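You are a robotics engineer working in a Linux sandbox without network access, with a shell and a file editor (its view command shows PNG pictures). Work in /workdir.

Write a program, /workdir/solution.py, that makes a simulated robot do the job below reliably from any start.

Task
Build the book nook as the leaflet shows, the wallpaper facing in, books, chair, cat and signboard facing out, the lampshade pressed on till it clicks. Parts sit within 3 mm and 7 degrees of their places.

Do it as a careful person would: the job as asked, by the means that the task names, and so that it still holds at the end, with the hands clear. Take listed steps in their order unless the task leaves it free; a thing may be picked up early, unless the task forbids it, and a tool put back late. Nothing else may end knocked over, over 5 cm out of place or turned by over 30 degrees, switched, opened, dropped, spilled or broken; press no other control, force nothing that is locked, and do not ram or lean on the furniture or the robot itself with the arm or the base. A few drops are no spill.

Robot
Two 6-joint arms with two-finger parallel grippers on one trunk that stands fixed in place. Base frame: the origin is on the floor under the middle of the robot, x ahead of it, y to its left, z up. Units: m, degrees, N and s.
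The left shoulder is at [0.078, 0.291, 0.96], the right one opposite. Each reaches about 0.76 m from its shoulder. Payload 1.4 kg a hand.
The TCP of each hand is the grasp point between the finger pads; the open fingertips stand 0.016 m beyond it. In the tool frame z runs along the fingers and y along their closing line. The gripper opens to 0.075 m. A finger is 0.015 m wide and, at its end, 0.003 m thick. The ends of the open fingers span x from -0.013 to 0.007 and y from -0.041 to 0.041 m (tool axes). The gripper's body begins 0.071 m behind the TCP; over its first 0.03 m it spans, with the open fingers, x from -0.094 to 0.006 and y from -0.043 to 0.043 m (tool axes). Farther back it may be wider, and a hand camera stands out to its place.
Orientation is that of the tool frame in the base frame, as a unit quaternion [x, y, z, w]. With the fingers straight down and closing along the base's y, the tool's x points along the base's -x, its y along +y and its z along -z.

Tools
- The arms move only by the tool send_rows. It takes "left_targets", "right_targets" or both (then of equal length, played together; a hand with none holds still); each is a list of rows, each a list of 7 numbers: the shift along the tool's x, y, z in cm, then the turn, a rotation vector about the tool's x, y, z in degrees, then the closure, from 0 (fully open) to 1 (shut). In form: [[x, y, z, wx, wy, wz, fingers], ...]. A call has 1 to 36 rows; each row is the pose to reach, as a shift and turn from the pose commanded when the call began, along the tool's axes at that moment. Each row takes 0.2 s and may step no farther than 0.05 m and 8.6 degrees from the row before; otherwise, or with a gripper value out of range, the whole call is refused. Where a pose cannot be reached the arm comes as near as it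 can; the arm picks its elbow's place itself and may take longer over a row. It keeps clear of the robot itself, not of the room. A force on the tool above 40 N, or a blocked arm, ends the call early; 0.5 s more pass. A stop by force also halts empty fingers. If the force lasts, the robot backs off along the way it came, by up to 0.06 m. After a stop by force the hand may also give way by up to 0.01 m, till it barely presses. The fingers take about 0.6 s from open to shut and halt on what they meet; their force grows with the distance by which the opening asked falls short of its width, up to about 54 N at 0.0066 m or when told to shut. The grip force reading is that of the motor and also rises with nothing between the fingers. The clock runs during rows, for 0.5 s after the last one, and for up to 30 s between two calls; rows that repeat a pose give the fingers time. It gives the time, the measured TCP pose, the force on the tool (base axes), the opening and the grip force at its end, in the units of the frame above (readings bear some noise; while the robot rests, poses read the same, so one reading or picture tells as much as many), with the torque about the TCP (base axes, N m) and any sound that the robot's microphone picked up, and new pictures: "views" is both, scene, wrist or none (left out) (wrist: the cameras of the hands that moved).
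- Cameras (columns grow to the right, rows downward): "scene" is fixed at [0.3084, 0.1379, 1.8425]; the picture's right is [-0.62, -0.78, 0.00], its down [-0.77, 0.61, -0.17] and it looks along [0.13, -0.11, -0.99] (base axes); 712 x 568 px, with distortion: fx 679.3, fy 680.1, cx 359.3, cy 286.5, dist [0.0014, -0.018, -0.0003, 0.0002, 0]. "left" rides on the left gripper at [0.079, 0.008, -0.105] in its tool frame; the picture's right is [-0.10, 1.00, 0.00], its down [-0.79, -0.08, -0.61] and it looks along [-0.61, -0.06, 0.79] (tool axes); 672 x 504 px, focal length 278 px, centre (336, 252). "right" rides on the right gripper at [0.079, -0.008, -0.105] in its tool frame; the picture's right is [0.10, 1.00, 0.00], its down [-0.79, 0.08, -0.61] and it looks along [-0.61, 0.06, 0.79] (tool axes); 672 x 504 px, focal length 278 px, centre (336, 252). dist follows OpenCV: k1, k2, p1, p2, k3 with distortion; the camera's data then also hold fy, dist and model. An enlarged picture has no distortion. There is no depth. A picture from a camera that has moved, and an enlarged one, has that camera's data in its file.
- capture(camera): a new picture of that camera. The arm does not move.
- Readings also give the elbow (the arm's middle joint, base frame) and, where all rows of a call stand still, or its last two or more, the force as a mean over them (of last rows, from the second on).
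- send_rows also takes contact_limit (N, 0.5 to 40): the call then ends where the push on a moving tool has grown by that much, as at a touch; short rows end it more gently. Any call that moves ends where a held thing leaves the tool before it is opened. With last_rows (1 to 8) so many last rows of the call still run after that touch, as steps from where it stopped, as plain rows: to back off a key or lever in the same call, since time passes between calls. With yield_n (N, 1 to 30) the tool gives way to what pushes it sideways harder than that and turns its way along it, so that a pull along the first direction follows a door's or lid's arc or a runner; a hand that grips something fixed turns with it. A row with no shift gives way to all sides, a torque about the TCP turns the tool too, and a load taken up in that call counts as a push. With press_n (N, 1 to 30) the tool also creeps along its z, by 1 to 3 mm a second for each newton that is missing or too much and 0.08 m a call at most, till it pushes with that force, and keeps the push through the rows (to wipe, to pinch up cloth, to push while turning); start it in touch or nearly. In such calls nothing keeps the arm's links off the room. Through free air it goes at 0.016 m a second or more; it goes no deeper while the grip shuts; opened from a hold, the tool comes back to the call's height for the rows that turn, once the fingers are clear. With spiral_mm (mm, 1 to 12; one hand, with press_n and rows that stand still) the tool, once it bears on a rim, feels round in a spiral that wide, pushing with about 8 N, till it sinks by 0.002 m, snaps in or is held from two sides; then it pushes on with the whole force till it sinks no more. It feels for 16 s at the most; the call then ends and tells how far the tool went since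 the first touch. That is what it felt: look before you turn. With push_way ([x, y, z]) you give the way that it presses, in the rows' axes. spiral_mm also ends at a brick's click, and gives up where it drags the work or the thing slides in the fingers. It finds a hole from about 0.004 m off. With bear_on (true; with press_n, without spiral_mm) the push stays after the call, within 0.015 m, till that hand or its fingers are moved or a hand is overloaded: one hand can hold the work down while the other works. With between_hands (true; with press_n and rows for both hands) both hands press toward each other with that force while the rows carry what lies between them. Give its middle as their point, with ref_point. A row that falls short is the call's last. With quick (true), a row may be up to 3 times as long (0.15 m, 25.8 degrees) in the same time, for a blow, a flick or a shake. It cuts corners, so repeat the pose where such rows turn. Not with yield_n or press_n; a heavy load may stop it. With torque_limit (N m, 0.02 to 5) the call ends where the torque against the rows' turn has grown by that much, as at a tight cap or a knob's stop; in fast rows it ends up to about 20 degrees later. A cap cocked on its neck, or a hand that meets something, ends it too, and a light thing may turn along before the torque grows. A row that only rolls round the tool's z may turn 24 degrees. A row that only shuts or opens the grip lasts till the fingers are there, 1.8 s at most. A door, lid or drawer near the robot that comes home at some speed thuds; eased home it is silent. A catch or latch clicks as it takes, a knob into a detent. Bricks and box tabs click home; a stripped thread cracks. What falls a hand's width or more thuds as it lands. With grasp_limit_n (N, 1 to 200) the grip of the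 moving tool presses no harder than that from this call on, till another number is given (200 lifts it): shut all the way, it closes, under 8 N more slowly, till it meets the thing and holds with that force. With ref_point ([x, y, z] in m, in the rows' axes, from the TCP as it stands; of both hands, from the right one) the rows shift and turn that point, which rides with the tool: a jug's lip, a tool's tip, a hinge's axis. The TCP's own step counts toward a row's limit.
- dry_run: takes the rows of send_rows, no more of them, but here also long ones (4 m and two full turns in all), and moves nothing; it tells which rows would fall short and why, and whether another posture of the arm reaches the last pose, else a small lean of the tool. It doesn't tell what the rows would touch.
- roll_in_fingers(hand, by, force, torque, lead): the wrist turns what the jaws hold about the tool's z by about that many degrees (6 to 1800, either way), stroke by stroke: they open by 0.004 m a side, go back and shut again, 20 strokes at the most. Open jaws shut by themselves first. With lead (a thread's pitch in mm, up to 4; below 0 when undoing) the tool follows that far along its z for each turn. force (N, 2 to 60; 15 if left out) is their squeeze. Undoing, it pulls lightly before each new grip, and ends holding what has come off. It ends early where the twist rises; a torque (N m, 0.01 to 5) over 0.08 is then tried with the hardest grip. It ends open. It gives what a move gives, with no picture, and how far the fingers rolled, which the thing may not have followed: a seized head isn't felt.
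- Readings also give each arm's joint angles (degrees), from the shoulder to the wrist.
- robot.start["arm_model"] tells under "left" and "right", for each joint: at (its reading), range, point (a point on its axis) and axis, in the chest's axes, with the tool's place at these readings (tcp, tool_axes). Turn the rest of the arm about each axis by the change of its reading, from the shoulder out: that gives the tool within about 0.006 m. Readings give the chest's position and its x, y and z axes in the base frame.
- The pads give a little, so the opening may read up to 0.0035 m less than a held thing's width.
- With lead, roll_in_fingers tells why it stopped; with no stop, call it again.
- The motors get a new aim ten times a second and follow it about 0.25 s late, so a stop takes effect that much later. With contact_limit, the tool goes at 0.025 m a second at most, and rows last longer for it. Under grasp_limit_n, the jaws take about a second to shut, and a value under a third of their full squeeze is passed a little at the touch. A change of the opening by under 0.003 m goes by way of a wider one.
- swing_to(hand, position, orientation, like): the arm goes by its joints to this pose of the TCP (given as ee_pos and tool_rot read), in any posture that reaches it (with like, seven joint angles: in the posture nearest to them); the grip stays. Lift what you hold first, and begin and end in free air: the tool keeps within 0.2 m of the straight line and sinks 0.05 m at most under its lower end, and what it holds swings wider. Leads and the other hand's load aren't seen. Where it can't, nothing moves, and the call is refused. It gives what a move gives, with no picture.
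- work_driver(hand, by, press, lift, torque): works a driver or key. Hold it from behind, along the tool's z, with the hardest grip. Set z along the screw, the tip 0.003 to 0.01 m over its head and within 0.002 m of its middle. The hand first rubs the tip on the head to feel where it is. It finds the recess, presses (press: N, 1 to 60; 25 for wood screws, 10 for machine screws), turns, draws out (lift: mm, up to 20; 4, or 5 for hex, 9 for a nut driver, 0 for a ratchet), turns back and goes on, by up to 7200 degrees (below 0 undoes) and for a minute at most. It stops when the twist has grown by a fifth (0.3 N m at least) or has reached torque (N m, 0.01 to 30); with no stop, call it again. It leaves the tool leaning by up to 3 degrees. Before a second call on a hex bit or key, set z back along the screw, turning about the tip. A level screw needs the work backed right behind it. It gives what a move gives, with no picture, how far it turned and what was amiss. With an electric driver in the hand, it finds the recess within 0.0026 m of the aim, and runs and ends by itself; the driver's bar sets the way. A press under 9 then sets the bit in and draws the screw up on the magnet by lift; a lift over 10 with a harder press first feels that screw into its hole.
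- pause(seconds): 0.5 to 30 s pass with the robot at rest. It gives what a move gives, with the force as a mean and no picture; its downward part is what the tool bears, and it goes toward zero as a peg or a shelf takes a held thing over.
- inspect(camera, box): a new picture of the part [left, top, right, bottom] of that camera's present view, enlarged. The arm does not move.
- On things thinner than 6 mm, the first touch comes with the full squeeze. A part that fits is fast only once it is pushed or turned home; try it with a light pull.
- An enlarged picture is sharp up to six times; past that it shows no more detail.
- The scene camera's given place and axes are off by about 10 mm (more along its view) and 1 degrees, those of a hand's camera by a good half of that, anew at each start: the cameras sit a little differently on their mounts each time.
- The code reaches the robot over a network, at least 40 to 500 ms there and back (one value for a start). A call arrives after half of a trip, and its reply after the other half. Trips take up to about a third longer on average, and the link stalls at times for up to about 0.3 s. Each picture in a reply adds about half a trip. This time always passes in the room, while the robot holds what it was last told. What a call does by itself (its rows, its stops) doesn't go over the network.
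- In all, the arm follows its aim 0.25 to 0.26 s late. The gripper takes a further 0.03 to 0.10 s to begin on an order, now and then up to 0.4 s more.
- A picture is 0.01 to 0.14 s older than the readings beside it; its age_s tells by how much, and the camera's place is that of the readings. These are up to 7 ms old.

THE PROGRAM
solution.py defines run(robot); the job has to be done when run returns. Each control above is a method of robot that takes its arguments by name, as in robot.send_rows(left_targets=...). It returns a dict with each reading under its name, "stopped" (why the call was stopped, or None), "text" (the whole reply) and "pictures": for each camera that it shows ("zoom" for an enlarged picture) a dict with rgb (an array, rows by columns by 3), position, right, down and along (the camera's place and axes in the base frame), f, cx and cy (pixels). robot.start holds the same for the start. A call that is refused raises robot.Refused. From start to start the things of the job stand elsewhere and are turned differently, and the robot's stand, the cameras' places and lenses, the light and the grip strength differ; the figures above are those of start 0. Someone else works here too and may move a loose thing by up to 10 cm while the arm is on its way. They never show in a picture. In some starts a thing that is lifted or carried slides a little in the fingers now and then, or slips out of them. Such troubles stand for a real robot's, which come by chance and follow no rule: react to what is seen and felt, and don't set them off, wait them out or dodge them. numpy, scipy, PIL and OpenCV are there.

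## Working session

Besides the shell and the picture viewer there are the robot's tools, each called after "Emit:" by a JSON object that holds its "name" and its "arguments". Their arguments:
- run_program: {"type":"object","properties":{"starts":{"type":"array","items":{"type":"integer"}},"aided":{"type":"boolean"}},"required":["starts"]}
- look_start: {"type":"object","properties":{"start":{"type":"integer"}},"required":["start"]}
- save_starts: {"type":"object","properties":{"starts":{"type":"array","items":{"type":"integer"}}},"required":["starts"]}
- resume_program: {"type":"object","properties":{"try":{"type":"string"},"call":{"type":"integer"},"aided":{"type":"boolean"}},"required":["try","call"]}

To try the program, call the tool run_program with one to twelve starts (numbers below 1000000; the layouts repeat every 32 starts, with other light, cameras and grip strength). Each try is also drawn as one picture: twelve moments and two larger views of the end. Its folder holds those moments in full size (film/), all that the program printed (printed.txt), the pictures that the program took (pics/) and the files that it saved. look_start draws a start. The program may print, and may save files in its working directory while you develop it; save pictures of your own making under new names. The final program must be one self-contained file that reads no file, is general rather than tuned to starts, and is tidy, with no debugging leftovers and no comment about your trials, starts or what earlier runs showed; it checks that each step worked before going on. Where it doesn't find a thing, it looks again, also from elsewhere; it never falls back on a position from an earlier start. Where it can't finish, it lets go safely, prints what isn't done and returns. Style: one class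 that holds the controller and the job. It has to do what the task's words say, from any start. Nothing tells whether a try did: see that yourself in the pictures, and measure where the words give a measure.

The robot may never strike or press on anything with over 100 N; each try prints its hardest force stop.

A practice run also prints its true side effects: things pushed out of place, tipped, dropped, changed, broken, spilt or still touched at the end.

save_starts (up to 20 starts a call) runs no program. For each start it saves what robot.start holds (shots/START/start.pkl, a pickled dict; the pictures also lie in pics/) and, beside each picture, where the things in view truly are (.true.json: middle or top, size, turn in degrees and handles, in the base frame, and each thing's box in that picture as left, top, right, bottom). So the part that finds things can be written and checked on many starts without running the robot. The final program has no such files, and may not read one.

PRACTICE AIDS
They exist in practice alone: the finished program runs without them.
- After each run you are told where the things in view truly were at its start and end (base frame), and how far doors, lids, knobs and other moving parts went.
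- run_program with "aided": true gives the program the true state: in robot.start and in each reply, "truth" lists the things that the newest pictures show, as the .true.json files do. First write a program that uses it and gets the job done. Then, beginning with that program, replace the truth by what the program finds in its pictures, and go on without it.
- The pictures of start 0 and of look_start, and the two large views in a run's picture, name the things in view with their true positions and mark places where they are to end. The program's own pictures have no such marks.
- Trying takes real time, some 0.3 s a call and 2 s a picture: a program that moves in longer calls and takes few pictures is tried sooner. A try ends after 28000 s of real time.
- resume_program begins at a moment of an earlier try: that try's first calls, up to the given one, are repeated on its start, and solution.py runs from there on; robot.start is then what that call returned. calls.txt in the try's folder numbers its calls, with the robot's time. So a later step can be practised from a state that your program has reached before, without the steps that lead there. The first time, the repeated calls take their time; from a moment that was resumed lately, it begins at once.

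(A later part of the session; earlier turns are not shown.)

```bash
cd /workdir && cat src/room.py src/eyes.py exp/dbg.py
```

```text
# ---------------------------------------------------------------- free room and ways through it

MARGINS = np.array([1.5, 3, 5, 8, 12, 19, 30]) * MM
CELL, MAP_CORNER, MAP_SIZE = 1.5 * MM, np.array([0.05, -0.78]), (680, 1100)


def grid(*ranges, pitch=8.0):
    """Points on the outside of a box, given in mm."""
    ticks = [np.linspace(a, b, int(math.ceil((b - a) / pitch)) + 1) for a, b in ranges]
    points = np.stack(np.meshgrid(*ticks), -1).reshape(-1, 3)
    return points[((points == points.min(0)) | (points == points.max(0))).any(1)] * MM


@functools.lru_cache(64)
def finger_cloud(gap):
    slices = []
    for z in np.r_[16:-10:-4, -12:-52:-7]:
        back, thick = np.interp(-z, (-16, 0, 40, 50), (-6, -18, -60, -95)), np.interp(-z, (-16, 10, 50), (3, 7.5, 24))
        slices.append(grid((back, 7), (gap / MM / 2, gap / MM / 2 + thick), (z, z), pitch=5 if z > -10 else 9))
    return np.concatenate([part * (1, side, 1) for part in slices for side in (-1, 1)])


@functools.lru_cache(64)
def palm_cloud(gap):
    wide, around = gap / MM / 2 + 28, np.arange(40) * math.pi / 20
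    wrist = [np.c_[r * np.cos(around) - 44, r * np.sin(around), np.full(40, z)] * MM
             for r, z in ((30, -110), (45, -137), (80, -140), (70, -195))]
    return np.concatenate([grid((-97, 7), (-wide, wide), (-50, -50), pitch=9), grid((-97, 7), (-48, 48), (-88, -62), pitch=13),
                           grid((7, 67), (-10, 10), (-122, -108), pitch=14),
                           grid((67, 95), (-22, 22), (-122, -99), pitch=10), *wrist])


class Room:
    """Maps of how high the things reach, each grown by one of the margins."""

    def __init__(self, bodies, ground=0.0):
        pieces = [apply(body.pose, solid.points) for body in bodies for solid in body.shape.solids]
        pieces = [(points[:, 2].max(), cv2.convexHull(np.int32(np.round((points[:, 1::-1] - MAP_CORNER[::-1]) / CELL * 8))))
                  for points in pieces if points[:, 2].max() > ground]
        self.maps = np.empty((len(MARGINS), *MAP_SIZE), np.int16)
        for heights, margin in zip(self.maps, MARGINS):
            heights[:] = round((ground + margin) * 1e4)
            for top, outline in sorted(pieces, key=lambda piece: piece[0]):
                cv2.fillConvexPoly(heights, outline, round((top + margin) * 1e4), shift=3)
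                cv2.polylines(heights, [outline], True, round((top + margin) * 1e4), round(2 * margin / CELL), shift=3)

    def lift(self, poses, cloud, levels):
        """By how much each pose must rise for these points, carried by it, to keep the margin of this number."""
        result, levels = np.zeros(len(poses)), np.broadcast_to(levels, len(poses)).astype(np.int32)
        for first in range(0, len(poses), 60):
            some = slice(first, first + 60)
            rows = np.float32(poses[some, :3].transpose(1, 0, 2))
            x, y, z = rows.reshape(-1, 4).dot(np.float32(np.c_[cloud, np.ones(len(cloud))].T)).reshape(3, -1, len(cloud))
            i, j = (np.clip((v - corner) / CELL + 0.5, 0, size - 1).astype(np.int32)
                    for v, corner, size in zip((x, y), MAP_CORNER.tolist(), MAP_SIZE))
            tops = self.maps.ravel()[(levels[some, None] * MAP_SIZE[0] + i) * MAP_SIZE[1] + j]
            result[some] = (tops * np.float32(1e-4) - z).max(1)
        return result

    def clearance(self, poses, cloud):
        """For each pose, the widest margin by which these points keep clear."""
        kept = np.zeros(len(poses), int)
        for step in (4, 2, 1):
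            kept += step * (self.lift(poses, cloud, kept + step - 1) < 0)
        return np.r_[0, MARGINS][kept]

    def in_sight(self, eyes, points, short=8 * MM):
        """Whether the lines from the eyes are free up to a little short of the points."""
        eyes, points = np.broadcast_arrays(eyes, points)
        lines = np.zeros((len(eyes), 4, 4))
        lines[:, :3, 3] = points + short * unit(eyes - points)
        lines[:, :3, 0] = eyes - lines[:, :3, 3]
        return self.lift(lines, np.outer(np.linspace(0, 1, 50) ** 2, (1, 0, 0)), 0) < 0


def poses_of(states):
    """Tool poses from rows of x, y, z, heading and lean."""
    x, y, z, heading, lean = np.moveaxis(np.asarray(states, float), -1, 0)
    ch, sh, cl, sl, none = np.cos(heading), np.sin(heading), np.cos(lean), np.sin(lean), 0 * x
    rows = [(-ch * cl, -sh, ch * sl, x), (-sh * cl, ch, sh * sl, y), (-sl, none, -cl, z), (none, none, none, none + 1)]
    return np.stack([np.stack(row, -1) for row in rows], -2)


def state_of(T, arm):
    """The reverse, with the heading counted the way that this arm's wrist can turn."""
    azimuth = math.atan2(*(T[1::-1, 3] - arm.base[1::-1]))
    return np.r_[T[:3, 3], azimuth + wrap(math.atan2(-T[0, 1], T[1, 1]) - azimuth), math.atan2(-T[2, 0], -T[2, 2])]


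LEVEL_SCALE = np.array([1, 1, 0, 0.12, 0.2])


def arch(along, heights):
    """The lowest bow that stays above these heights."""
    points = np.r_[np.c_[along, heights], [(along[0], -1), (along[-1], -1)]]
    top = np.sort([k for k in ConvexHull(points).vertices if k < len(along)])
    return np.interp(along, along[top], heights[top])


def find_way(arm, room, cloud, start, goal):
    """States of the tool, one for each row, on a way that keeps well clear of all things; None if there is none."""
    ends, random = np.array([start, goal]), np.random.default_rng(0)
    own = room.clearance(poses_of(ends), cloud)
    _, own_joints, own_stretch = arm.solve(poses_of(ends))

    def length(a, b):
        return np.linalg.norm((b - a) * LEVEL_SCALE, axis=-1)

    def reachable(states):
        _, joints, stretch = arm.solve(poses_of(states))
        return (joints > min(3 * RAD, own_joints.min() - 0.5 * RAD)) & (stretch > min(4 * MM, own_stretch.min() - MM))

    def raised(states, margin):
        wanted = np.minimum(margin, (own + 0.5 * length(states[:, None], ends)).min(1))
        levels = np.maximum(np.searchsorted(MARGINS, wanted + 1e-6) - 1, 0)
        return states + np.outer(np.maximum(room.lift(poses_of(states), cloud, levels), 0), (0, 0, 1, 0, 0))

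    def course(a, b, margin):
        states = np.linspace(a, b, int(length(a, b) / (0.7 * margin)) + 2)
        out = np.array([a, b])[:, :2] - arm.base[:2]
        radius, azimuth = (np.linspace(*pair, len(states)) for pair in (np.hypot(*out.T), np.arctan2(*out.T[::-1])))
        states[:, :2] = arm.base[:2] + radius[:, None] * np.c_[np.cos(azimuth), np.sin(azimuth)]
        states = raised(states, margin)
        along = np.cumsum(np.r_[0, length(states[:-1], states[1:]) + 1e-6])
        states[:, 2] = arch(along, states[:, 2])
        return states if reachable(states).all() else None

    steps = [(far * math.cos(end[3] + a), far * math.sin(end[3] + a), 0, 0, 0) + end for end in ends
             for a in np.arange(8) * math.pi / 4 for far in (0.05, 0.11, 0.18)]
    between = start + random.random((150, 1)) * (goal - start)
    between[:, :2] += (arm.base[:2] - between[:, :2]) * random.uniform(-0.3, 0.55, (150, 1))
    between += random.normal(size=(150, 5)) * (0.04, 0.04, 0, 0.3, 0.25)
    for margin in MARGINS[:1:-1]:
        legs = [course(start, goal, margin)]
        if legs[0] is None:
            nodes = raised(np.r_[steps, between], margin)
            nodes = nodes[reachable(nodes)]
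            nodes = nodes[np.argsort(length(start, nodes) + length(nodes, goal))]
            legs = join(nodes, ends, functools.partial(course, margin=margin), length)
        if legs:
            return paced(np.concatenate([[start], *legs, [goal]]), margin)
    return None


def join(nodes, ends, course, length):
    """Legs from one end to the other by way of one node, or else of two."""
    firsts, lasts = [], []
    for node in nodes:
        first, last = course(ends[0], node), course(node, ends[1])
        if first is not None and last is not None:
            return [first, last]
        firsts += [] if first is None else [first]
        lasts += [] if last is None else [last]
    pairs = sorted(itertools.product(firsts, lasts),
                   key=lambda pair: sum(length(*leg) for leg in itertools.pairwise((ends[0], pair[0][-1], pair[1][0], ends[1]))))
    for first, last in pairs[:250]:
        middle = course(first[-1], last[0])
        if middle is not None:
            return [first, middle, last]
    return None


def paced(states, margin):
    """One state for each row: slow at the ends, at sharp corners and where there is little room."""
    steps = np.diff(states, axis=0) * (1, 1, 1, 0.27, 0.27)
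    keep = np.linalg.norm(steps, axis=1) > 1e-5
    states, steps = states[np.r_[True, keep]], steps[keep]
    along = np.cumsum(np.r_[0, np.linalg.norm(steps, axis=1)])
    straight = np.r_[-1, (unit(steps[1:]) * unit(steps[:-1])).sum(1), -1][:len(along)]
    limits, rows = np.interp(straight, (0, 1), (5 * MM, 12 * MM + 0.8 * margin)), [0.0]
    while rows[-1] < along[-1]:
        rows.append(rows[-1] + min(np.sqrt(limits ** 2 + 9 * MM * np.abs(along - rows[-1])).min(), 12 * MM + 0.8 * margin))
    rows = np.array(rows[1:] or [1.0]) * along[-1] / max(rows[-1], 1e-9)
    return np.stack([np.interp(rows, along, column) for column in states.T], -1)


def ramp(value, least, plenty):
    """A cost that is 0 where there is plenty, 2 at the least that will do and endless below."""
    return np.where(value < least, np.inf, 2 * (np.maximum(plenty - value, 0) / (plenty - least)) ** 2)


def reach_costs(arm, tools, rise):
    """How hard it is for an arm to take these poses and those that lie so much above them."""
    costs = []
    for height in (0, rise):
        q, joints, stretch = arm.solve(shift(z=height) @ tools)
        costs.append(ramp(joints, 4 * RAD, 14 * RAD) + ramp(stretch, 3 * MM, 30 * MM)
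                     + 0.3 * np.abs(q[..., 4]) + 0.15 * np.abs(q[..., 5]))
    return np.maximum(*costs)


def room_costs(arm, tools, gaps, body, others):
    """How hard it is to have the hand at these poses around a body, and by how much the fingers keep clear."""
    room, whole = Room(others), Room(others + [body], TABLE_Z)
    fingers, palm = np.zeros(len(tools)), np.zeros(len(tools))
    for gap in np.unique(gaps):
        fingers[gaps == gap] = room.clearance(shift(z=4 * MM) @ tools[gaps == gap], finger_cloud(gap))
        palm[gaps == gap] = whole.clearance(tools[gaps == gap], palm_cloud(gap))
    seen = room.in_sight((tools @ arm.mount)[:, :3, 3], tools[:, :3, 3])
    return 2 * ramp(fingers, 1.4 * MM, 9 * MM) + 1.5 * ramp(palm, 2.9 * MM, 14 * MM) + 2.0 * ~seen, fingers


def corners_at(poses, shape):
    return np.einsum("nij,kj->nki", poses[:, :3, :3], shape.corners) + poses[:, None, :3, 3]


def around(at, xs, ys, angles):
    """Poses that are shifted and turned from this one, by millimetres and degrees."""
    return np.array([shift(x * MM, y * MM) @ at @ turn(2, angle * RAD) for x in xs for y in ys for angle in angles])


def footprint(*bodies):
    return cv2.convexHull(np.float32(np.concatenate([apply(body.pose, body.shape.corners)[:, :2] for body in bodies])))[:, 0]


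def distance_between(one, two):
    """The widest gap along any side of two convex outlines; it is below 0 where they overlap."""
    gaps = []
    for a, b in ((one, two), (two, one)):
        normals = unit((np.roll(a, -1, 0) - a)[:, ::-1] * (1, -1))
        gaps.append(((b @ normals.T).min(0) - (a @ normals.T).max(0)).max())
    return max(gaps)


# ---------------------------------------------------------------- looking

def in_line(eye, target, bodies):
    """The bodies that may stand before or right behind the target, seen from the eye."""
    def cone(body):
        to = apply(body.pose, (body.shape.low + body.shape.high) / 2) - eye
        radius, distance = np.linalg.norm(body.shape.high - body.shape.low) / 2, np.linalg.norm(to)
        return to / distance, math.asin(radius / distance) if radius < distance else math.pi

    way, width = cone(target)
    return [body for body in bodies for other, wide in [cone(body)]
            if math.acos(np.clip(way @ other, -1, 1)) < width + wide + 0.02]


def blur_of(view, body, covariance):
    """By how many pixels a body with this uncertainty may stand off its expected place."""
    root = np.linalg.cholesky(covariance)
    corners = view.project(apply(body.pose, body.shape.corners))
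    seen = view.inside(corners, -150) | ~view.inside(corners, -150).any()
    shifts = [view.project(apply(body.pose @ from_vector(0.1 * v), body.shape.corners)) - corners for v in root.T]
    return float(np.median(10 * np.sqrt(np.square(shifts).sum((0, 2)))[seen]))


def with_model_error(fit, eye, body):
    """A fit's evidence and pull, weakened by what the drawn shape may differ from the real one."""
    size = np.linalg.norm(body.shape.high - body.shape.low) / 2
    sight = apply(inv(body.pose), eye)
    error = np.diag(np.r_[np.full(3, 0.1 * MM), np.full(3, 0.12 * MM / size)] ** 2)
    error[:3, :3] += np.outer(sight, sight) * (0.12 * MM / size) ** 2
    weaken = np.linalg.inv(np.eye(6) + fit.evidence @ error)
    return weaken @ fit.evidence, weaken @ (fit.evidence + fit.prior) @ fit.vector


def mat_balance(rgb):
    """What has to be added to a picture's log colours to give the mat its own colour."""
    level, balance = logs(rgb[::3, ::3]).reshape(-1, 3), np.zeros(3)
    for width in (0.15, 0.1, 0.06):
        mat = (np.abs(chroma(level + balance) - chroma(logs(MAT))) < width).all(1) & (level.mean(1) > 4)
        if mat.mean() > 0.02:
            balance = logs(MAT) - np.median(level[mat], 0)
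    return balance


def likeness(level, paint, width=0.1, sheens=(0, 20, 50)):
    """How well log colours agree with a paint, lit or shaded, with or without a sheen: from 0 to 1."""
    red, green, blue = np.moveaxis(level, -1, 0)
    bright = (red + green + blue) / 3
    variance = width ** 2 + (3.5 * np.exp(-bright)) ** 2
    misses = [((red - green - r + g) ** 2 + (blue - green - b + g) ** 2) / variance
              + (np.maximum(np.abs(bright - (r + g + b) / 3 + 0.2) - 0.55, 0) / 0.25) ** 2
              for r, g, b in [logs(np.add(paint, sheen)) for sheen in sheens]]
    return np.exp(-0.5 * np.min(misses, 0))


class Colours:
    """Judges by the colours in a view whether bodies stand at a place. What known bodies cover says nothing."""

    def __init__(self, view, known):
        self.view, self.level = view, logs(view.smooth) + view.balance
        self.mat = likeness(self.level, MAT, 0.055, (0,))
        covered = np.zeros(self.mat.shape, np.uint8)
        for points in [apply(body.pose, solid.points) for body in known for solid in body.shape.solids]:
            if ((points - view.eye) @ view.pose[:3, 2]).max() > 0.02:
                outline = cv2.convexHull(np.int32(np.clip(view.project(points), -2e4, 2e4) + 0.5))
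                cv2.fillConvexPoly(covered, outline, 1)
                cv2.polylines(covered, [outline], True, 1, 2)
        self.open = np.pad(1 - covered[1:-1, 1:-1], 1).astype(np.float32)
        self.maps = {}

    def agreement(self, paint):
        """A map that is high where the view has this paint; a paint of -1 is the mat, and of 0 any other."""
        if paint not in self.maps:
            like = likeness(self.level, paint) if paint[0] > 0 else 0.6
            self.maps[paint] = (self.open * (self.mat if paint[0] < 0 else (1 - self.mat) * like)).ravel()
        return self.maps[paint]

    def cells(self, points, motions):
        """The numbers of the pixels that show each point after each motion."""
        view = self.view
        rows = np.float32((inv(view.pose) @ motions)[:, :3].transpose(1, 0, 2)).reshape(-1, 4)
        *sides, depth = rows.dot(np.float32(np.c_[points, np.ones(len(points))].T)).reshape(3, len(motions), -1)
        column, row = (np.clip(side / np.maximum(depth, 1e-3) * f + centre + 0.5, 0, size - 1).astype(np.int32)
                       for side, f, centre, size in zip(sides, view.f.tolist(), view.centre.tolist(), view.size.tolist()))
        return row * int(view.size[0]) + column

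    def template(self, bodies, count):
        """Points on the bodies as the view would show them, with their paints, and on a rim of mat around them."""
        points = np.concatenate([apply(body.pose, body.shape.points) for body in bodies])
        rim = 3 * MM + 0.04 * np.ptp(points, axis=0).max()
        pixels = self.view.project(np.concatenate([points + rim * way for way in np.r_[np.eye(3), -np.eye(3)]]))
        pixels = np.clip(pixels, -self.view.size, 2 * self.view.size)
        area = max(cv2.contourArea(cv2.convexHull(np.float32(pixels))), 1)
        ticks = [np.arange(a, b + 1, math.sqrt(area / (4 * count))) for a, b in zip(pixels.min(0), pixels.max(0))]
        rays = self.view.rays(np.stack(np.meshgrid(*ticks), -1).reshape(-1, 2))
        depth, paints, _ = cast(self.view.eye, rays, bodies)
        grown = cast(self.view.eye, rays, bodies, -rim)[0]
        inner, random = np.isfinite(depth), np.random.default_rng(0)
        paints, depth = np.where(inner[:, None], np.nan_to_num(paints), -1), np.where(inner, depth, grown)
        some = np.concatenate([random.permutation(np.flatnonzero(k))[:count] for k in (inner, np.isfinite(grown) & ~inner)])
        return self.view.eye + rays[some] * depth[some, None], paints[some]

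    def scores(self, bodies, motions=np.eye(4)[None], count=130):
        """For each motion of the bodies: how well the view agrees with them, and the share of them in sight."""
        points, paints = self.template(bodies, count)
        cells, inner = self.cells(points, motions), paints[:, 0] >= 0
        agreed, seen = np.zeros(cells.shape, np.float32), self.open.ravel()[cells]
        for paint in np.unique(paints, axis=0):
            same = (paints == paint).all(1)
            agreed[:, same] = self.agreement(tuple(paint))[cells[:, same]]
        body, rim = (agreed[:, k].sum(1) / (0.85 * seen[:, k].sum(1) + 0.15 * k.sum() + 1e-6) for k in (inner, ~inner))
        return body * (0.35 + 0.65 * rim), seen[:, inner].sum(1) / max(inner.sum(), 1)

    def align(self, bodies, at, covariance, tries=400, rounds=5):
        """The score and the pose, near this one, at which the view agrees best with bodies given around the origin."""
        random, mean, root = np.random.default_rng(0), np.zeros(6), np.linalg.cholesky(covariance)
        weigh = np.linalg.inv(root).T
        for _ in range(rounds):
            there, vectors = at @ from_vector(mean), mean + random.normal(size=(tries, 6)) @ root.T
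            scores = self.scores([Body(body.shape, there @ body.pose) for body in bodies],
                                 at @ from_vectors(vectors) @ inv(there), 150)[0]
            best = np.argsort(0.002 * np.square(vectors @ weigh).sum(1) - scores)[:tries // 16]
            mean, root = vectors[best].mean(0), np.linalg.cholesky(np.cov(vectors[best].T) + 0.2 * root @ root.T)
        return scores[best].mean(), at @ from_vector(mean)

    def search(self, bodies, symmetry, mat_outline):
        """The likeliest poses on the table, best first, for bodies that are given around the origin."""
        points = np.concatenate([apply(body.pose, body.shape.points) for body in bodies])
        size, z = np.ptp(points, axis=0)[:2], TABLE_Z - points[:, 2].min()
        pitch = 1.5 * MM + 0.05 * size.min()
        places = np.stack(np.meshgrid(np.arange(0.2, 0.85, pitch), np.arange(-0.65, 0.8, pitch), z), -1).reshape(-1, 3)
        places = places[self.view.inside(self.view.project(places)) & (inside(mat_outline, places) > 4 * MM + 0.2 * size.min())]
        if not len(places):
            return []
        core = [(x, y, points[:, 2].mean()) for x, y in itertools.product(np.linspace(-0.24, 0.24, 4) * size.min(), repeat=2)]
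        filled = (self.open * (1 - self.mat)).ravel()[self.cells(core, from_vectors(places))].mean(1)
        places, rough, fine = places[filled >= min(0.3, filled.max())], [], []
        middle, step = places.mean(0), 15 * RAD if size.max() < 0.1 else 10 * RAD
        for yaw in np.arange(0, 2 * math.pi / symmetry - 1e-6, step) if symmetry else [0]:
            there = [Body(body.shape, upright(*middle, yaw) @ body.pose) for body in bodies]
            scores = self.scores(there, from_vectors(places - middle), 50)[0]
            rough += [(scores[k], places[k], yaw) for k in np.argsort(-scores)[:100]]
        deviations = spread(1.5 * pitch / MM, 0.01, 0.01, 12 if symmetry else 0.01)
        while rough and len(fine) < 4:
            _, place, yaw = max(rough, key=lambda entry: entry[0])
            fine.append(self.align(bodies, upright(*place, yaw), np.diag(deviations ** 2)))
            rough = [entry for entry in rough if math.dist(entry[1], place) > 0.7 * size.min()]
        return sorted(fine, key=lambda entry: -entry[0])


def outline_of_mat(view):
    """Corners of the mat, as far as the view shows it."""
    mat = np.uint8(likeness(logs(view.smooth) + view.balance, MAT, 0.06, (0,)) > 0.4)
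    _, labels, stats, _ = cv2.connectedComponentsWithStats(cv2.morphologyEx(mat, cv2.MORPH_OPEN, np.ones((5, 5))))
    areas = stats[1:, cv2.CC_STAT_AREA]
    pixels = np.argwhere(np.isin(labels, 1 + np.flatnonzero(areas > 0.08 * areas.max())))[:, ::-1]
    return view.on_level(cv2.convexHull(np.float32(pixels))[:, 0], TABLE_Z)[:, :2]


def inside(outline, points):
    """How far points lie inside a convex outline, seen from above."""
    planes = ConvexHull(outline).equations
    return -(points[..., :2] @ planes[:, :2].T + planes[:, 2]).max(-1)


def books_in_front(view, shelf):
    """Whether the books are at a shelf's -y, judged by the long side that the view shows."""
    side = np.sign(apply(inv(shelf), view.eye)[1])
    points = np.stack(np.meshgrid(np.linspace(-22, 22, 60), side * 9.95, np.linspace(10, 22, 7)), -1)[0] * MM
    level = logs(view.sample(view.project(apply(shelf, points))))
    pattern = np.median(np.abs(level[3:] - level[:-3]).mean((0, 2)))
    return (pattern > 0.1) == (side < 0)

import time, pickle
LOG=open('log.txt','w'); FITS=open('fits.pkl','wb')
SC=np.array([1e3,1e3,1e3,1/RAD,1/RAD,1/RAD]); J=[None]
def log(*a):
    LOG.write(' '.join(np.array2string(x,precision=1 if np.abs(x).max()>.5 else 2,suppress_small=True,max_line_width=200) if isinstance(x,np.ndarray) else f'{x:.3g}' if isinstance(x,float) else str(x) for x in a)+'\n'); LOG.flush()
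NPIC=[0]; NCALL=[0]
def clock(job=None): return round(max(a.reply['clock'] for a in J[0].arms))
class Counted:
    def __init__(s,r): s.r=r; s.start=r.start; s.Refused=r.Refused
    def __getattr__(s,n):
        def f(**k):
            NCALL[0]+=1; r=getattr(s.r,n)(**k); s.last=r
            extra=[l for l in r.get('text','').split('\n') if not l.startswith(('left_','right_','left joints','right joints','chest','clock','stops so far','picture','zoom','Picture'))and l.strip()]
            if n!='inspect' and (extra or r.get('stopped')): log('      call',NCALL[0],r.get('stopped'),str(extra)[:300])
            return r
        return f
def patch(name):
    def deco(f):
        old=getattr(BookNook,name); setattr(BookNook,name,lambda *a,**k:f(old,*a,**k))
    return deco
@patch('__init__')
def _(old,self,robot): J[0]=self; old(self,Counted(robot))
@patch('picture')
def _(old,self,eye,*a,**k):
    v=old(self,eye,*a,**k); NPIC[0]+=1; v.n=NPIC[0]; v.call=NCALL[0]; v.drawn={}; return v
def draw(view,name,f):
    if f.count>12:
        view.drawn[name]=visible_edges(view,[Body(f.moving[0].shape,f.motion@f.frame)],f.others,900)[1]
    im=(255*(view.rgb[:,:,::-1]/255)**0.75).astype(np.uint8)
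    for i,px in enumerate(view.drawn.values()):
        for u in np.round(px).astype(int): im[u[1],u[0]]=[(255,255,0),(255,0,255),(0,255,255),(0,255,0)][i%4]
    cv2.imwrite(f'p{view.n:03d}.jpg',im,[1,88])
@patch('fit')
def _(old,self,eye,view,thing,*a,**k):
    t=time.process_time(); f=old(self,eye,view,thing,*a,**k)
    log(f'      fit p{view.n} {getattr(eye,"side","scene")[0]} {thing.name} {f.support:.2f} n{f.count} d',f.vector*SC,'sd',np.sqrt(np.diag(f.covariance))*SC,f'{time.process_time()-t:.1f}s')
    if thing.name not in view.drawn: draw(view,thing.name,f)
    return f
@patch('accept')
def _(old,self,eye,view,thing,f):
    draw(view,thing.name,f); old(self,eye,view,thing,f)
    pickle.dump(dict(n=view.n,call=view.call,name=thing.name,eye=getattr(eye,'side','scene'),cam=eye.camera,pose=thing.pose,held=isinstance(thing.parent,Arm),support=f.support,balance=view.balance,
       hand=(eye.pose,eye.gap) if isinstance(eye,Arm) else None,others=[(b.name,b.pose) for b in f.others if b.name]),FITS); FITS.flush()
def told(name,show):
    @patch(name)
    def _(old,self,*a,**k):
        log(f'{"  "*DEPTH[0]}> {name}',*show(*a),f't{clock()} c{NCALL[0]} cpu{time.process_time():.0f}'); DEPTH[0]+=1
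        try: return old(self,*a,**k)
        finally: DEPTH[0]-=1
DEPTH=[0]
def xyz(T): return np.r_[T[:3,3]*1e3,yaw_of(T)/RAD]
for n_,s_ in dict(survey=lambda:(),review=lambda:(),calibrate=lambda a:(a.side,),examine=lambda p:(p.name,),explore=lambda m,v:([t.name for t in m],),
    take=lambda a,t,k:(a.side,t.name,'lean',LEANS[k%len(LEANS)],'head',t.kind.grips[k].heading,'skew',t.kind.grips[k].skew,xyz(t.pose)),
    mount=lambda a,p:(p.name,'gap',a.gap*1e3,'in hand',to_vector(inv(turn(1,math.pi))@p.relative)*SC),set_down=lambda a,s:(xyz(s),),slide=lambda b,h,g:(b.name,xyz(b.pose),xyz(g)),let_go=lambda a,p:()).items(): told(n_,s_)
@patch('recognise')
def _(old,self,eye,view,thing,at):
    r=old(self,eye,view,thing,at); log('    recognise',thing.name,float(r[0]),xyz(r[1])); return r
def miss(job,part):
    M=inv(job.seat(part))@part.pose; M=M@min(part.kind.turns,key=lambda T:abs(yaw_of(M@T))); return to_vector(M)*SC
@patch('look')
def _(old,self,arm,part):
    before=miss(self,part); old(self,arm,part); log('    look',f'p{NPIC[0]}',part.name,'before',before,'after',miss(self,part),'F',np.array(arm.reply[arm.side+'_force']))
_books=books_in_front
def books_in_front(view,shelf):
    side = np.sign(apply(inv(shelf), view.eye)[1])
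    points = np.stack(np.meshgrid(np.linspace(-22, 22, 60), side * 9.95, np.linspace(10, 22, 7)), -1)[0] * MM
    level = logs(view.sample(view.project(apply(shelf, points))))
    log('    books p%d'%view.n,float(np.median(np.abs(level[3:] - level[:-3]).mean((0, 2)))),side); return _books(view,shelf)
def save(job,name):
    S=dict(b=(job.belief.blocks,job.belief.mean,job.belief.covariance),n=NPIC[0],calls=NCALL[0],
      things={n:(getattr(t.parent,'name',getattr(t.parent,'side',None)),t.local,t.seated) for n,t in job.things.items()},
      arms=[dict({k:v for k,v in vars(a).items() if k not in('robot','belief','reply','lens','load')},load=a.load.name if a.load else None) for a in job.arms],
      scene=(job.scene.lens.given,job.scene.balance),extra={k:v for k,v in vars(job).items() if k not in('robot','belief','arms','scene','things','floor','parts')},
      layout=dict(mat=job.mat,poses={t.name:t.pose for t in job.things.values() if t.known}))
    pickle.dump(S,open(name,'wb'))
def load(job,name):
    S=pickle.load(open(name,'rb')); job.belief.blocks,job.belief.mean,job.belief.covariance=S['b']; NPIC[0]=S['n']; NCALL[0]=S['calls']; par=dict(job.things,**{a.side:a for a in job.arms})
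    for n,(p,l,s) in S['things'].items(): t=job.things[n]; t.parent=par.get(p); t.local=l; t.seated=s
    for a,d in zip(job.arms,S['arms']): vars(a).update(d); a.load=job.things.get(a.load)
    job.scene.lens.given,job.scene.balance=S['scene']; vars(job).update(S['extra'])
@patch('step')
def _(old,self):
    save(self,f's{NCALL[0]:04d}.pkl'); return old(self)
def calib(job):
    for arm in job.arms:
        b=job.belief[arm.side+' joints']; log(arm.side,'offsets',b[:6]/RAD,'sag',b[6:9]*100,'backlash',b[9:12]/RAD,'eye',job.belief[arm.side+' eye']*SC,'lag',arm.lag/RAD,'fric',arm.friction/RAD)
_send=Arm.send
def send(self,aims,*a,**k):
    r=_send(self,aims,*a,**k); res=(self.solve(self.aim)[0]-self.angles)/RAD
    if (np.abs(res).max()>2 and not self.load) or VERBOSE[0]:
        log('      send',self.side,len(aims),'q',self.angles/RAD,'aim-q',res,'tcp',self.pose[:3,3]*1e3)
        
    return r
Arm.send=send; VERBOSE=[0]
```

```bash
cd /workdir && cat src/vision.py; cat tmp/dry.py tmp/pkg.sh tmp/ed.py tmp/new.py
```

```text
# ---------------------------------------------------------------- solids and pictures

UNKNOWN = (math.nan,) * 3


class Solid:
    """A convex piece, given by its corners in mm. Its paint is a colour, or a function of place and normal."""

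    def __init__(self, corners, paint, outline=True):
        points = np.array(corners, float) * MM
        hull = ConvexHull(points)
        self.points, self.paint = points[hull.vertices], paint
        self.planes = hull.equations[np.unique(np.round(hull.equations, 5) + 0.0, axis=0, return_index=True)[1]]
        self.centre = (points.min(0) + points.max(0)) / 2
        self.radius = np.linalg.norm(points - self.centre, axis=1).max()
        edges = []
        for face, (tri, others) in enumerate(zip(hull.simplices, hull.neighbors)):
            for k, other in enumerate(others):
                n, m = hull.equations[face, :3], hull.equations[other, :3]
                if outline and other > face and n @ m < 0.9999:
                    edges.append([points[tri[k - 1]], points[tri[k - 2]], n, m])
        self.edges = np.array(edges).reshape(-1, 4, 3)

    def colours(self, points, normals):
        return self.paint(points / MM, normals) if callable(self.paint) else self.paint


def box(xs, ys, zs, paint, outline=True):
    return Solid([(x, y, z) for x in xs for y in ys for z in zs], paint, outline)


def lathe(profile, paint, at=(0, 0), sides=24, outline=True):
    """A convex solid of revolution through the (radius, height) pairs."""
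    a = np.arange(sides) * 2 * math.pi / sides
    grow = 2 / (1 + math.cos(math.pi / sides))
    return Solid([(at[0] + grow * r * c, at[1] + grow * r * s, z)
                  for r, z in profile for c, s in zip(np.cos(a), np.sin(a))], paint, outline)


def rectangle(x, y, width, height):
    return np.array([(-1, -1), (1, -1), (1, 1), (-1, 1), (-1, -1)]) * (width / 2, height / 2) + (x, y)


def ellipse(x, y, a, b):
    t = np.linspace(0, 2 * math.pi, 65)
    return np.c_[x + a * np.cos(t), y + b * np.sin(t)]


def marks(lines, axis, level, side):
    """Lines drawn on the face at this level of an axis, which looks to this side, as edges."""
    normal = side * np.eye(3)[axis]
    lines = [np.insert(np.array(line, float), axis, level, axis=1) * MM for line in lines]
    return np.array([[a, b, normal, normal] for line in lines for a, b in zip(line, line[1:])])


class Shape:
    def __init__(self, solids, *drawn):
        self.solids = solids
        self.edges = np.concatenate([s.edges for s in solids] + list(drawn))
        bend = (self.edges[:, 2] * self.edges[:, 3]).sum(1)
        self.crease = (bend < 0.85) | (bend > 0.99999)
        self.points = np.concatenate([s.points for s in solids])
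        self.low, self.high = self.points.min(0), self.points.max(0)
        self.corners = np.array([(x, y, z) for x in (self.low[0], self.high[0]) for y in (self.low[1], self.high[1])
                                 for z in (self.low[2], self.high[2])])
        self.centres = np.array([s.centre for s in solids])
        self.radii = np.array([s.radius for s in solids])


def shape_cloud(shape):
    """Points along the edges of a shape, some 5 mm apart."""
    ends = np.concatenate([solid.edges[:, :2] for solid in shape.solids])
    points = np.concatenate([np.linspace(a, b, int(np.linalg.norm(b - a) / (5 * MM)) + 2) for a, b in ends] + [shape.points])
    return points[np.unique(np.round(points / (4 * MM)), axis=0, return_index=True)[1]]


class Body:
    def __init__(self, shape, at, name=""):
        self.shape, self.pose, self.name = shape, at, name


def cast(eye, rays, bodies, shrink=0.0):
    """Distance, colour and normal of what each ray meets first."""
    depth = np.full(len(rays), np.inf)
    colour, normal = np.full((len(rays), 3), np.nan), np.zeros((len(rays), 3))
    for body in bodies:
        R = body.pose[:3, :3]
        origin, ways = (eye - body.pose[:3, 3]) @ R, rays @ R
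        to = body.shape.centres - origin
        near = (to ** 2).sum(1)[:, None] - (to @ ways.T) ** 2 < body.shape.radii[:, None] ** 2
        for k in np.flatnonzero(near.any(1)):
            solid, i = body.shape.solids[k], np.flatnonzero(near[k])
            slope = ways[i] @ solid.planes[:, :3].T
            t = -(solid.planes[:, :3] @ origin + solid.planes[:, 3] + shrink) / np.where(slope == 0, 1e-12, slope)
            entries = np.where(slope < 0, t, -np.inf)
            face, enter = entries.argmax(1), entries.max(1)
            hit = (enter > 0) & (enter < np.where(slope >= 0, t, np.inf).min(1)) & (enter < depth[i])
            if hit.any():
                i, n = i[hit], solid.planes[face[hit], :3]
                depth[i], normal[i] = enter[hit], n @ R.T
                colour[i] = solid.colours(origin + ways[i] * enter[hit, None], n)
    return depth, colour, normal


def logs(rgb):
    return np.log(np.asarray(rgb, np.float32) + 8)


def chroma(log_rgb):
    return log_rgb[..., ::2] - log_rgb[..., 1:2]


class View:
    """A picture and the pose of its camera (x right, y down, z along the view)."""

    def __init__(self, picture, at=None, balance=(0, 0, 0)):
        self.rgb = picture["rgb"]
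        axes = np.array([picture["right"], picture["down"], picture["along"]]).T
        self.given = pose(Rotation.from_matrix(axes).as_matrix(), picture["position"])
        self.pose = self.given if at is None else at
        self.f = np.array([picture["f"], picture.get("fy", picture["f"])])
        self.centre = np.array([picture["cx"], picture["cy"]]) - 0.5
        self.size = np.array(self.rgb.shape[1::-1])
        self.balance = np.array(balance, np.float32)
        self.smooth = cv2.GaussianBlur(self.rgb.astype(np.float32), (0, 0), 0.6)

    @property
    def eye(self):
        return self.pose[:3, 3]

    def project(self, points):
        c = (points - self.eye) @ self.pose[:3, :3]
        return c[..., :2] / np.maximum(c[..., 2:], 1e-3) * self.f + self.centre

    def rays(self, pixels):
        d = (np.asarray(pixels) - self.centre) / self.f
        return unit(np.concatenate([d, np.ones_like(d[..., :1])], -1)) @ self.pose[:3, :3].T

    def on_level(self, pixels, z):
        rays = self.rays(pixels)
        return self.eye + rays * (z - self.eye[2]) / rays[..., 2:]

    def inside(self, pixels, margin=3):
        return ((pixels > margin) & (pixels < self.size - 1 - margin)).all(-1)

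    def sample(self, pixels):
        p = pixels.astype(np.float32)
        return cv2.remap(self.smooth, p[..., 0], p[..., 1], cv2.INTER_LINEAR, borderMode=cv2.BORDER_REPLICATE)


def visible_edges(view, targets, others, most):
    """Points on the edges that the view should show: place, pixel, image normal and the colours on both sides."""
    ends = []
    for body in targets:
        edges = body.shape.edges
        sight = unit(apply(inv(body.pose), view.eye) - edges[:, 0])
        one, two = (sight * edges[:, 2]).sum(1), (sight * edges[:, 3]).sum(1)
        keep = (one * two < 0) | (body.shape.crease & (np.minimum(one, two) > 0.12))
        ends.append(apply(body.pose, edges[keep, :2]))
    ends = np.concatenate(ends)
    middle = np.maximum((ends.mean(1) - view.eye) @ view.pose[:3, 2], 0.04)
    sight = unit(ends.mean(1) - view.eye)
    length = np.linalg.norm(np.cross(ends[:, 1] - ends[:, 0], sight), axis=1) * view.f[0] / middle
    total = np.cumsum(length)
    s = np.arange(2, total[-1] if len(total) else 0, 4.0)
    k = np.searchsorted(total, s)
    way = ends[k, 1] - ends[k, 0]
    points = ends[k, 1] - way * ((total[k] - s) / length[k])[:, None]
    keep = np.flatnonzero(view.inside(view.project(points)) & ((points - view.eye) @ view.pose[:3, 2] > 0.03))
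    keep = keep[np.linspace(0, len(keep) - 1, min(len(keep), most)).astype(int)]
    points, way = points[keep], unit(way[keep])
    bodies = list(targets) + list(others)
    distance = np.linalg.norm(points - view.eye, axis=1)
    keep = cast(view.eye, unit(points - view.eye), bodies, 0.12 * MM)[0] > distance
    points, way, distance = points[keep], way[keep], distance[keep]
    pixels = view.project(points)
    along = unit(view.project(points + way * 1e-5) - pixels)
    across = along[:, ::-1] * (-1, 1)
    depth, colour, normal = (a.reshape(2, len(points), *a.shape[1:]) for a in cast(
        view.eye, view.rays(np.concatenate([pixels - 2 * across, pixels + 2 * across])), bodies))
    step = 25 * distance / view.f[0]
    same = ((np.nan_to_num(colour[0]) == np.nan_to_num(colour[1])).all(1) & ((normal[0] * normal[1]).sum(1) > 0.9)
            & (np.abs(np.minimum(depth, 9)[0] - np.minimum(depth, 9)[1]) < step))
    keep = ~same & (depth.min(0) > distance - step)
    return points[keep], pixels[keep], across[keep], colour[:, keep]


def edge_candidates(view, pixels, across, colours, reach):
    """Where, across each expected edge, the picture has steps, and how well each fits the expected colours."""
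    s = np.arange(-reach - 4, reach + 5)
    line = pixels[:, None] + across[:, None] * s[:, None]
    along = across[:, None, ::-1] * (1, -1)
    rgb = sum(view.sample(line + along * t) for t in (-2.4, -1.2, 0, 1.2, 2.4)) / 5
    level = logs(rgb) + view.balance
    slope = np.linalg.norm(rgb[:, 4:-2] - rgb[:, 2:-4], axis=2)
    before, at, after = slope[:, :-2], slope[:, 1:-1], slope[:, 2:]
    peak = (at >= before) & (at > after) & view.inside(line[:, 4:-4], 1)
    offset = s[4:-4] + 0.5 * (before - after) / np.minimum(before - 2 * at + after, -1e-6)
    contrast = at / (rgb[:, 4:-4].mean(2) + 40)
    weight = peak * contrast ** 2 / (contrast ** 2 + 0.16 ** 2)
    for seen, wanted in ((level[:, 1:-7], colours[0]), (level[:, 7:-1], colours[1])):
        spread = 0.2 ** 2 + (4 * np.exp(-seen.mean(2))) ** 2
        miss = ((chroma(seen) - chroma(logs(wanted))[:, None]) ** 2).sum(2) / spread
        miss += (np.maximum(np.abs(seen.mean(2) - logs(wanted).mean(1)[:, None]) - 0.6, 0) / 0.35) ** 2
        weight = weight * np.where(np.isnan(miss), 0.7, 0.25 + 0.75 * np.exp(-0.5 * miss))
    best = np.argsort(-weight, axis=1)[:, :2 + reach // 3]
    weight = np.take_along_axis(weight, best, 1)
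    return np.where(weight > 0, np.take_along_axis(offset, best, 1), 1e3), weight


class Fit:
    """Lays a body onto the edges in a view. Its riders move with it, the others stay; both may hide it.

    The unknown is a small shift and turn in the body's frame, with the covariance expected beforehand.
    Afterwards: motion (base frame), support (share of the edges that were found) and count (edge points in sight).
    """

    def __init__(self, view, body, covariance, others=(), riders=()):
        self.view, self.frame, self.moving, self.others = view, body.pose, [body, *riders], list(others)
        self.covariance, self.prior = covariance, np.linalg.inv(covariance)
        self.vector = np.zeros(6)
        self.support, self.count, self.evidence = 0.0, 0, np.zeros((6, 6))

    @property
    def motion(self):
        return self.frame @ from_vector(self.vector) @ inv(self.frame)

    def gather(self, reach):
        view, motion = self.view, self.motion
        body, *riders = [Body(one.shape, motion @ one.pose) for one in self.moving]
        points, pixels, across, colours = visible_edges(view, [body], riders + self.others, 450)
        self.count = len(points)
        if self.count < 12:
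            return None
        c = (points - view.eye) @ view.pose[:3, :3]
        g = across * view.f / c[:, 2:]
        g = np.c_[g, -(g * c[:, :2]).sum(1) / c[:, 2]] @ view.pose[:3, :3].T
        rows = np.c_[g, np.cross(points - body.pose[:3, 3], g)] @ np.kron(np.eye(2), self.frame[:3, :3])
        return rows, *edge_candidates(view, pixels, across, colours, reach)

    @staticmethod
    def match(found, step, sigma):
        rows, offsets, weights = found
        return weights * np.exp(-0.5 * ((offsets - (rows @ step)[:, None]) / sigma) ** 2)

    def descend(self, found, step, sigmas):
        rows, offsets, _ = found
        for sigma in sigmas:
            match = self.match(found, step, sigma)
            total = match.sum(1) + 0.08
            trust = min(1.0, 150 / len(rows)) / max(sigma, 0.7) ** 2
            self.evidence = trust * rows.T @ (rows * (match.sum(1) / total)[:, None])
            pull = trust * rows.T @ ((match * offsets).sum(1) / total)
            step = np.linalg.solve(self.evidence + self.prior, pull - self.prior @ self.vector)
        return step

    def merit(self, found, step, sigma):
        v = self.vector + step
        return 60 * np.log(1 + self.match(found, step, sigma).max(1) / 0.15).mean() - 0.5 * v @ self.prior @ v

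    def search(self, reach):
        """Tries the shifts that move the outline by up to so many pixels, and refines the best few."""
        found = self.gather(int(reach * 1.2) + 3)
        if found:
            rows = found[0]
            root = np.linalg.cholesky(self.covariance)
            gain, axes = np.linalg.eigh(root.T @ rows.T @ rows @ root / len(rows))
            axes, gain = root @ axes[:, -3:], np.sqrt(2 * np.maximum(gain[-3:], 1e-9))
            pitch = max(2.0, reach / 7)
            ticks = [np.arange(-n, n + 1) * pitch / g for g in gain for n in [int(min(reach, 3 * g) / pitch)]]
            ticks[0] = ticks[0][np.abs(ticks[0]) * gain[0] < 3.5 * pitch]
            steps = np.stack(np.meshgrid(*ticks), -1).reshape(-1, 3) @ axes.T
            few = [a[::max(1, len(rows) // 150)] for a in found]
            order = list(np.argsort([-self.merit(few, step, 0.8 * pitch) for step in steps]))
            tried = []
            while order and len(tried) < 5:
                first = steps[order[0]]
                tried.append(self.descend(found, first, np.geomspace(1.2 * pitch, 1.0, 14)))
                order = [k for k in order if np.sqrt(np.mean((few[0] @ (steps[k] - first)) ** 2)) > 1.2 * pitch]
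            self.vector = self.vector + max(tried, key=lambda step: self.merit(found, step, 1.2))
        return self.refine()

    def refine(self, rounds=((7, 2.5), (4, 1.2))):
        for reach, sigma in rounds:
            found = self.gather(reach)
            if not found:
                self.support = 0.0
                return self
            step = self.descend(found, np.zeros(6), np.geomspace(sigma, 0.8, 8))
            self.vector = self.vector + step
            self.support = float(np.minimum(self.match(found, step, 1.0).max(1) / 0.25, 1).mean())
        return self
# kinematic dry run of the plan with perfect sight
exec(open('/workdir/tmp/new.py').read())
class Kin:
    def __init__(s,n):
        s.start=Scene.__new__(Scene); s.start=pickle.load(open(f'/workdir/shots/{n%32 if n%32<12 else 0}/start.pkl','rb')); s.t=0
class KArm(Arm):
    def note(self,r):
        if not hasattr(self,'reply'): _note(self,r); self.friction*=0
    def send(self,aims,closure=None,**o):
        self.closure=self.closure if closure is None else closure
        self.aim=aims[-1]; self.angles=self.solve(self.aim)[0]; self.reply={'stopped':None,'text':'click'}; self.robot.t+=.2*len(aims)+.7
        self.gap=max(OPEN*(1-self.closure),getattr(self,'width',0)); return True
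    def bend(self,*a): return np.zeros(6)
    def learn_lag(self,*a): pass
_note=Arm.note; Arm=KArm
class Dry(BookNook):
    def picture(s,*a,**k): s.pics+=1
    def outline(s,*a): pass
    def see(s,*a,**k): return True
    def take(s,arm,thing,k):
        arm.width=0; g=thing.kind.grips[k]; old=arm.set_gap
        def sg(gap,**o): arm.width=g.width; return old(gap)
        arm.set_gap=sg; q,j,st=arm.solve(thing.pose@thing.kind.holds[k]); c=s.hold_costs(thing,thing.pose,s.bodies([thing]))[s.arms.index(arm),k]
        s.line.append(f'{thing.name[:8]} {arm.side[0]} l{LEANS[k%len(LEANS)]:.0f} c{c:.1f}'); super().take(arm,thing,k); del arm.set_gap
    def mount(s,arm,part):
        at=s.seat(part); tool=at@s.best_turn(arm,part,at)@inv(part.relative)
        s.line[-1]+=f'+{reach_costs(arm,tool[None],RISE)[0]:.1f}+{room_costs(arm,tool[None],np.array([arm.gap+.008]),Body(part.shape,at),s.bodies([part]))[0][0]:.1f}'; super().mount(arm,part)
    def set_down(s,arm,spot): s.line[-1]+=f' STOW{spot[:2,3]}'; super().set_down(arm,spot)
    def slide(s,b,h,goal): a=b.pose; super().slide(b,h,goal); s.line[-1]+=f' SLIDE{a[:2,3]}{yaw_of(a)/RAD:.0f}>{goal[:2,3]}{yaw_of(goal)/RAD:.0f}'
def layout(n):
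    fs=sorted(glob.glob(f'/workdir/runs/*_start{n}/end.pkl'))
    for f in fs[::-1]:
        L=pickle.load(open(f,'rb'))['layout']
        if len(L['poses'])==23 and 'get_to_know ok' in open(f[:-7]+'log.txt').read(): return L
    L=pickle.load(open(f'/workdir/tmp/lay{n}.pkl','rb')); return L
def dry(n,L):
    job=Dry(Kin(n)); job.pics=0; job.line=[]; job.mat=L['mat']; t0=time.time()
    for name,T in L['poses'].items():
        if name in RACKED: r,x,y=RACKED[name]; job.things[name].put(job.things[r],shift(x*MM,y*MM),spread(1,1,1,1))
        else: job.things[name].put(None,upright(*T[:2,3],TABLE_Z-job.things[name].shape.low[2],yaw_of(T)),spread(1,1,1,1))
    for arm in job.arms: arm.send([poses_of(arm.rest)])
    try:
        for _ in range(60):
            if all(p.seated for p in job.parts): break
            job.step()
        r='ok'
    except Trouble as e: r='FAIL '+str(e)
    return job,f'{n} {r} sim {job.robot.t:.0f}s pics {job.pics} cpu {time.time()-t0:.0f}s'
if __name__=='__main__':
    for n in map(int,sys.argv[1:]):
        job,r=dry(n,layout(n)); print(r,'\n   ',' | '.join(job.line),flush=True)
#!/bin/bash
# run a python script over numbers on two cores
s=$1; shift; echo "$@" | tr ' ' '\n' | OMP_NUM_THREADS=1 OPENBLAS_NUM_THREADS=1 xargs -P2 -n1 python3 $s
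def sub(path,a,b,cnt=1):
    path='/workdir/'+path; s=open(path).read(); assert s.count(a)>=1,(path,a); open(path,'w').write(s.replace(a,b) if cnt==0 else s.replace(a,b,cnt))
def between(path,a,b,new):
    path='/workdir/'+path; s=open(path).read(); i=s.index(a); j=s.index(b,i) if b else len(s); open(path,'w').write(s[:i]+new+s[j:])
J,A,R,K,Y,V,B='src/job.py','src/arm.py','src/room.py','src/kit.py','src/eyes.py','src/vision.py','src/belief.py'
import sys,pickle,time,glob,json,os
for f in ['geom','vision','kit','belief','arm','room','eyes','job']: exec(compile(open(f'/workdir/src/{f}.py').read(),f'/workdir/src/{f}.py','exec'))
sys.path.insert(0,'/workdir/tmp'); from mont import mont
np.set_printoptions(precision=2,suppress=True,linewidth=170)
class Fake:
    def __init__(s,n): s.start=pickle.load(open(f'/workdir/shots/{n}/start.pkl','rb'))
class Scene:
    """offline robot with scene zooms from tiles"""
    def __init__(s,n,run='012'):
        s.D=D=pickle.load(open(f'/workdir/runs/{run}_start{n}/D.pkl','rb')); s.start=D['start']; s.truth=D['start']['truth']; s.calls=0
        W=D['whole']; h,w=W['rgb'].shape[:2]; s.big=np.zeros((4*h,4*w,3),np.uint8); base=View(W)
        for b,p,_ in D['tiles']:
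            v=View(p); xs,ys=np.meshgrid(np.arange(4*b[0],4*b[2]),np.arange(4*b[1],4*b[3]))
            px=v.project(base.eye+base.rays(np.stack([(xs+.5)/4-.5,(ys+.5)/4-.5],-1))).astype(np.float32)
            s.big[ys,xs]=cv2.remap(p['rgb'],px[...,0],px[...,1],cv2.INTER_LINEAR,borderMode=cv2.BORDER_REPLICATE)
    def inspect(s,camera,box):
        s.calls+=1; W=dict(s.D['whole']); h,w=W['rgb'].shape[:2]; k=w/(box[2]-box[0])
        if k>1.01:
            M=np.array([[4/k,0,4*box[0]+2/k-.5],[0,4/k,4*box[1]+2/k-.5]]); src=s.big if k>3 else cv2.GaussianBlur(s.big,(0,0),1.6/k)
            W.update(rgb=cv2.warpAffine(src,M,(w,h),flags=cv2.INTER_CUBIC|cv2.WARP_INVERSE_MAP,borderMode=cv2.BORDER_REPLICATE),f=W['f']*k,cx=(W['cx']-box[0])*k,cy=(W['cy']-box[1])*k)
        return {'pictures':{'zoom':W}}
```

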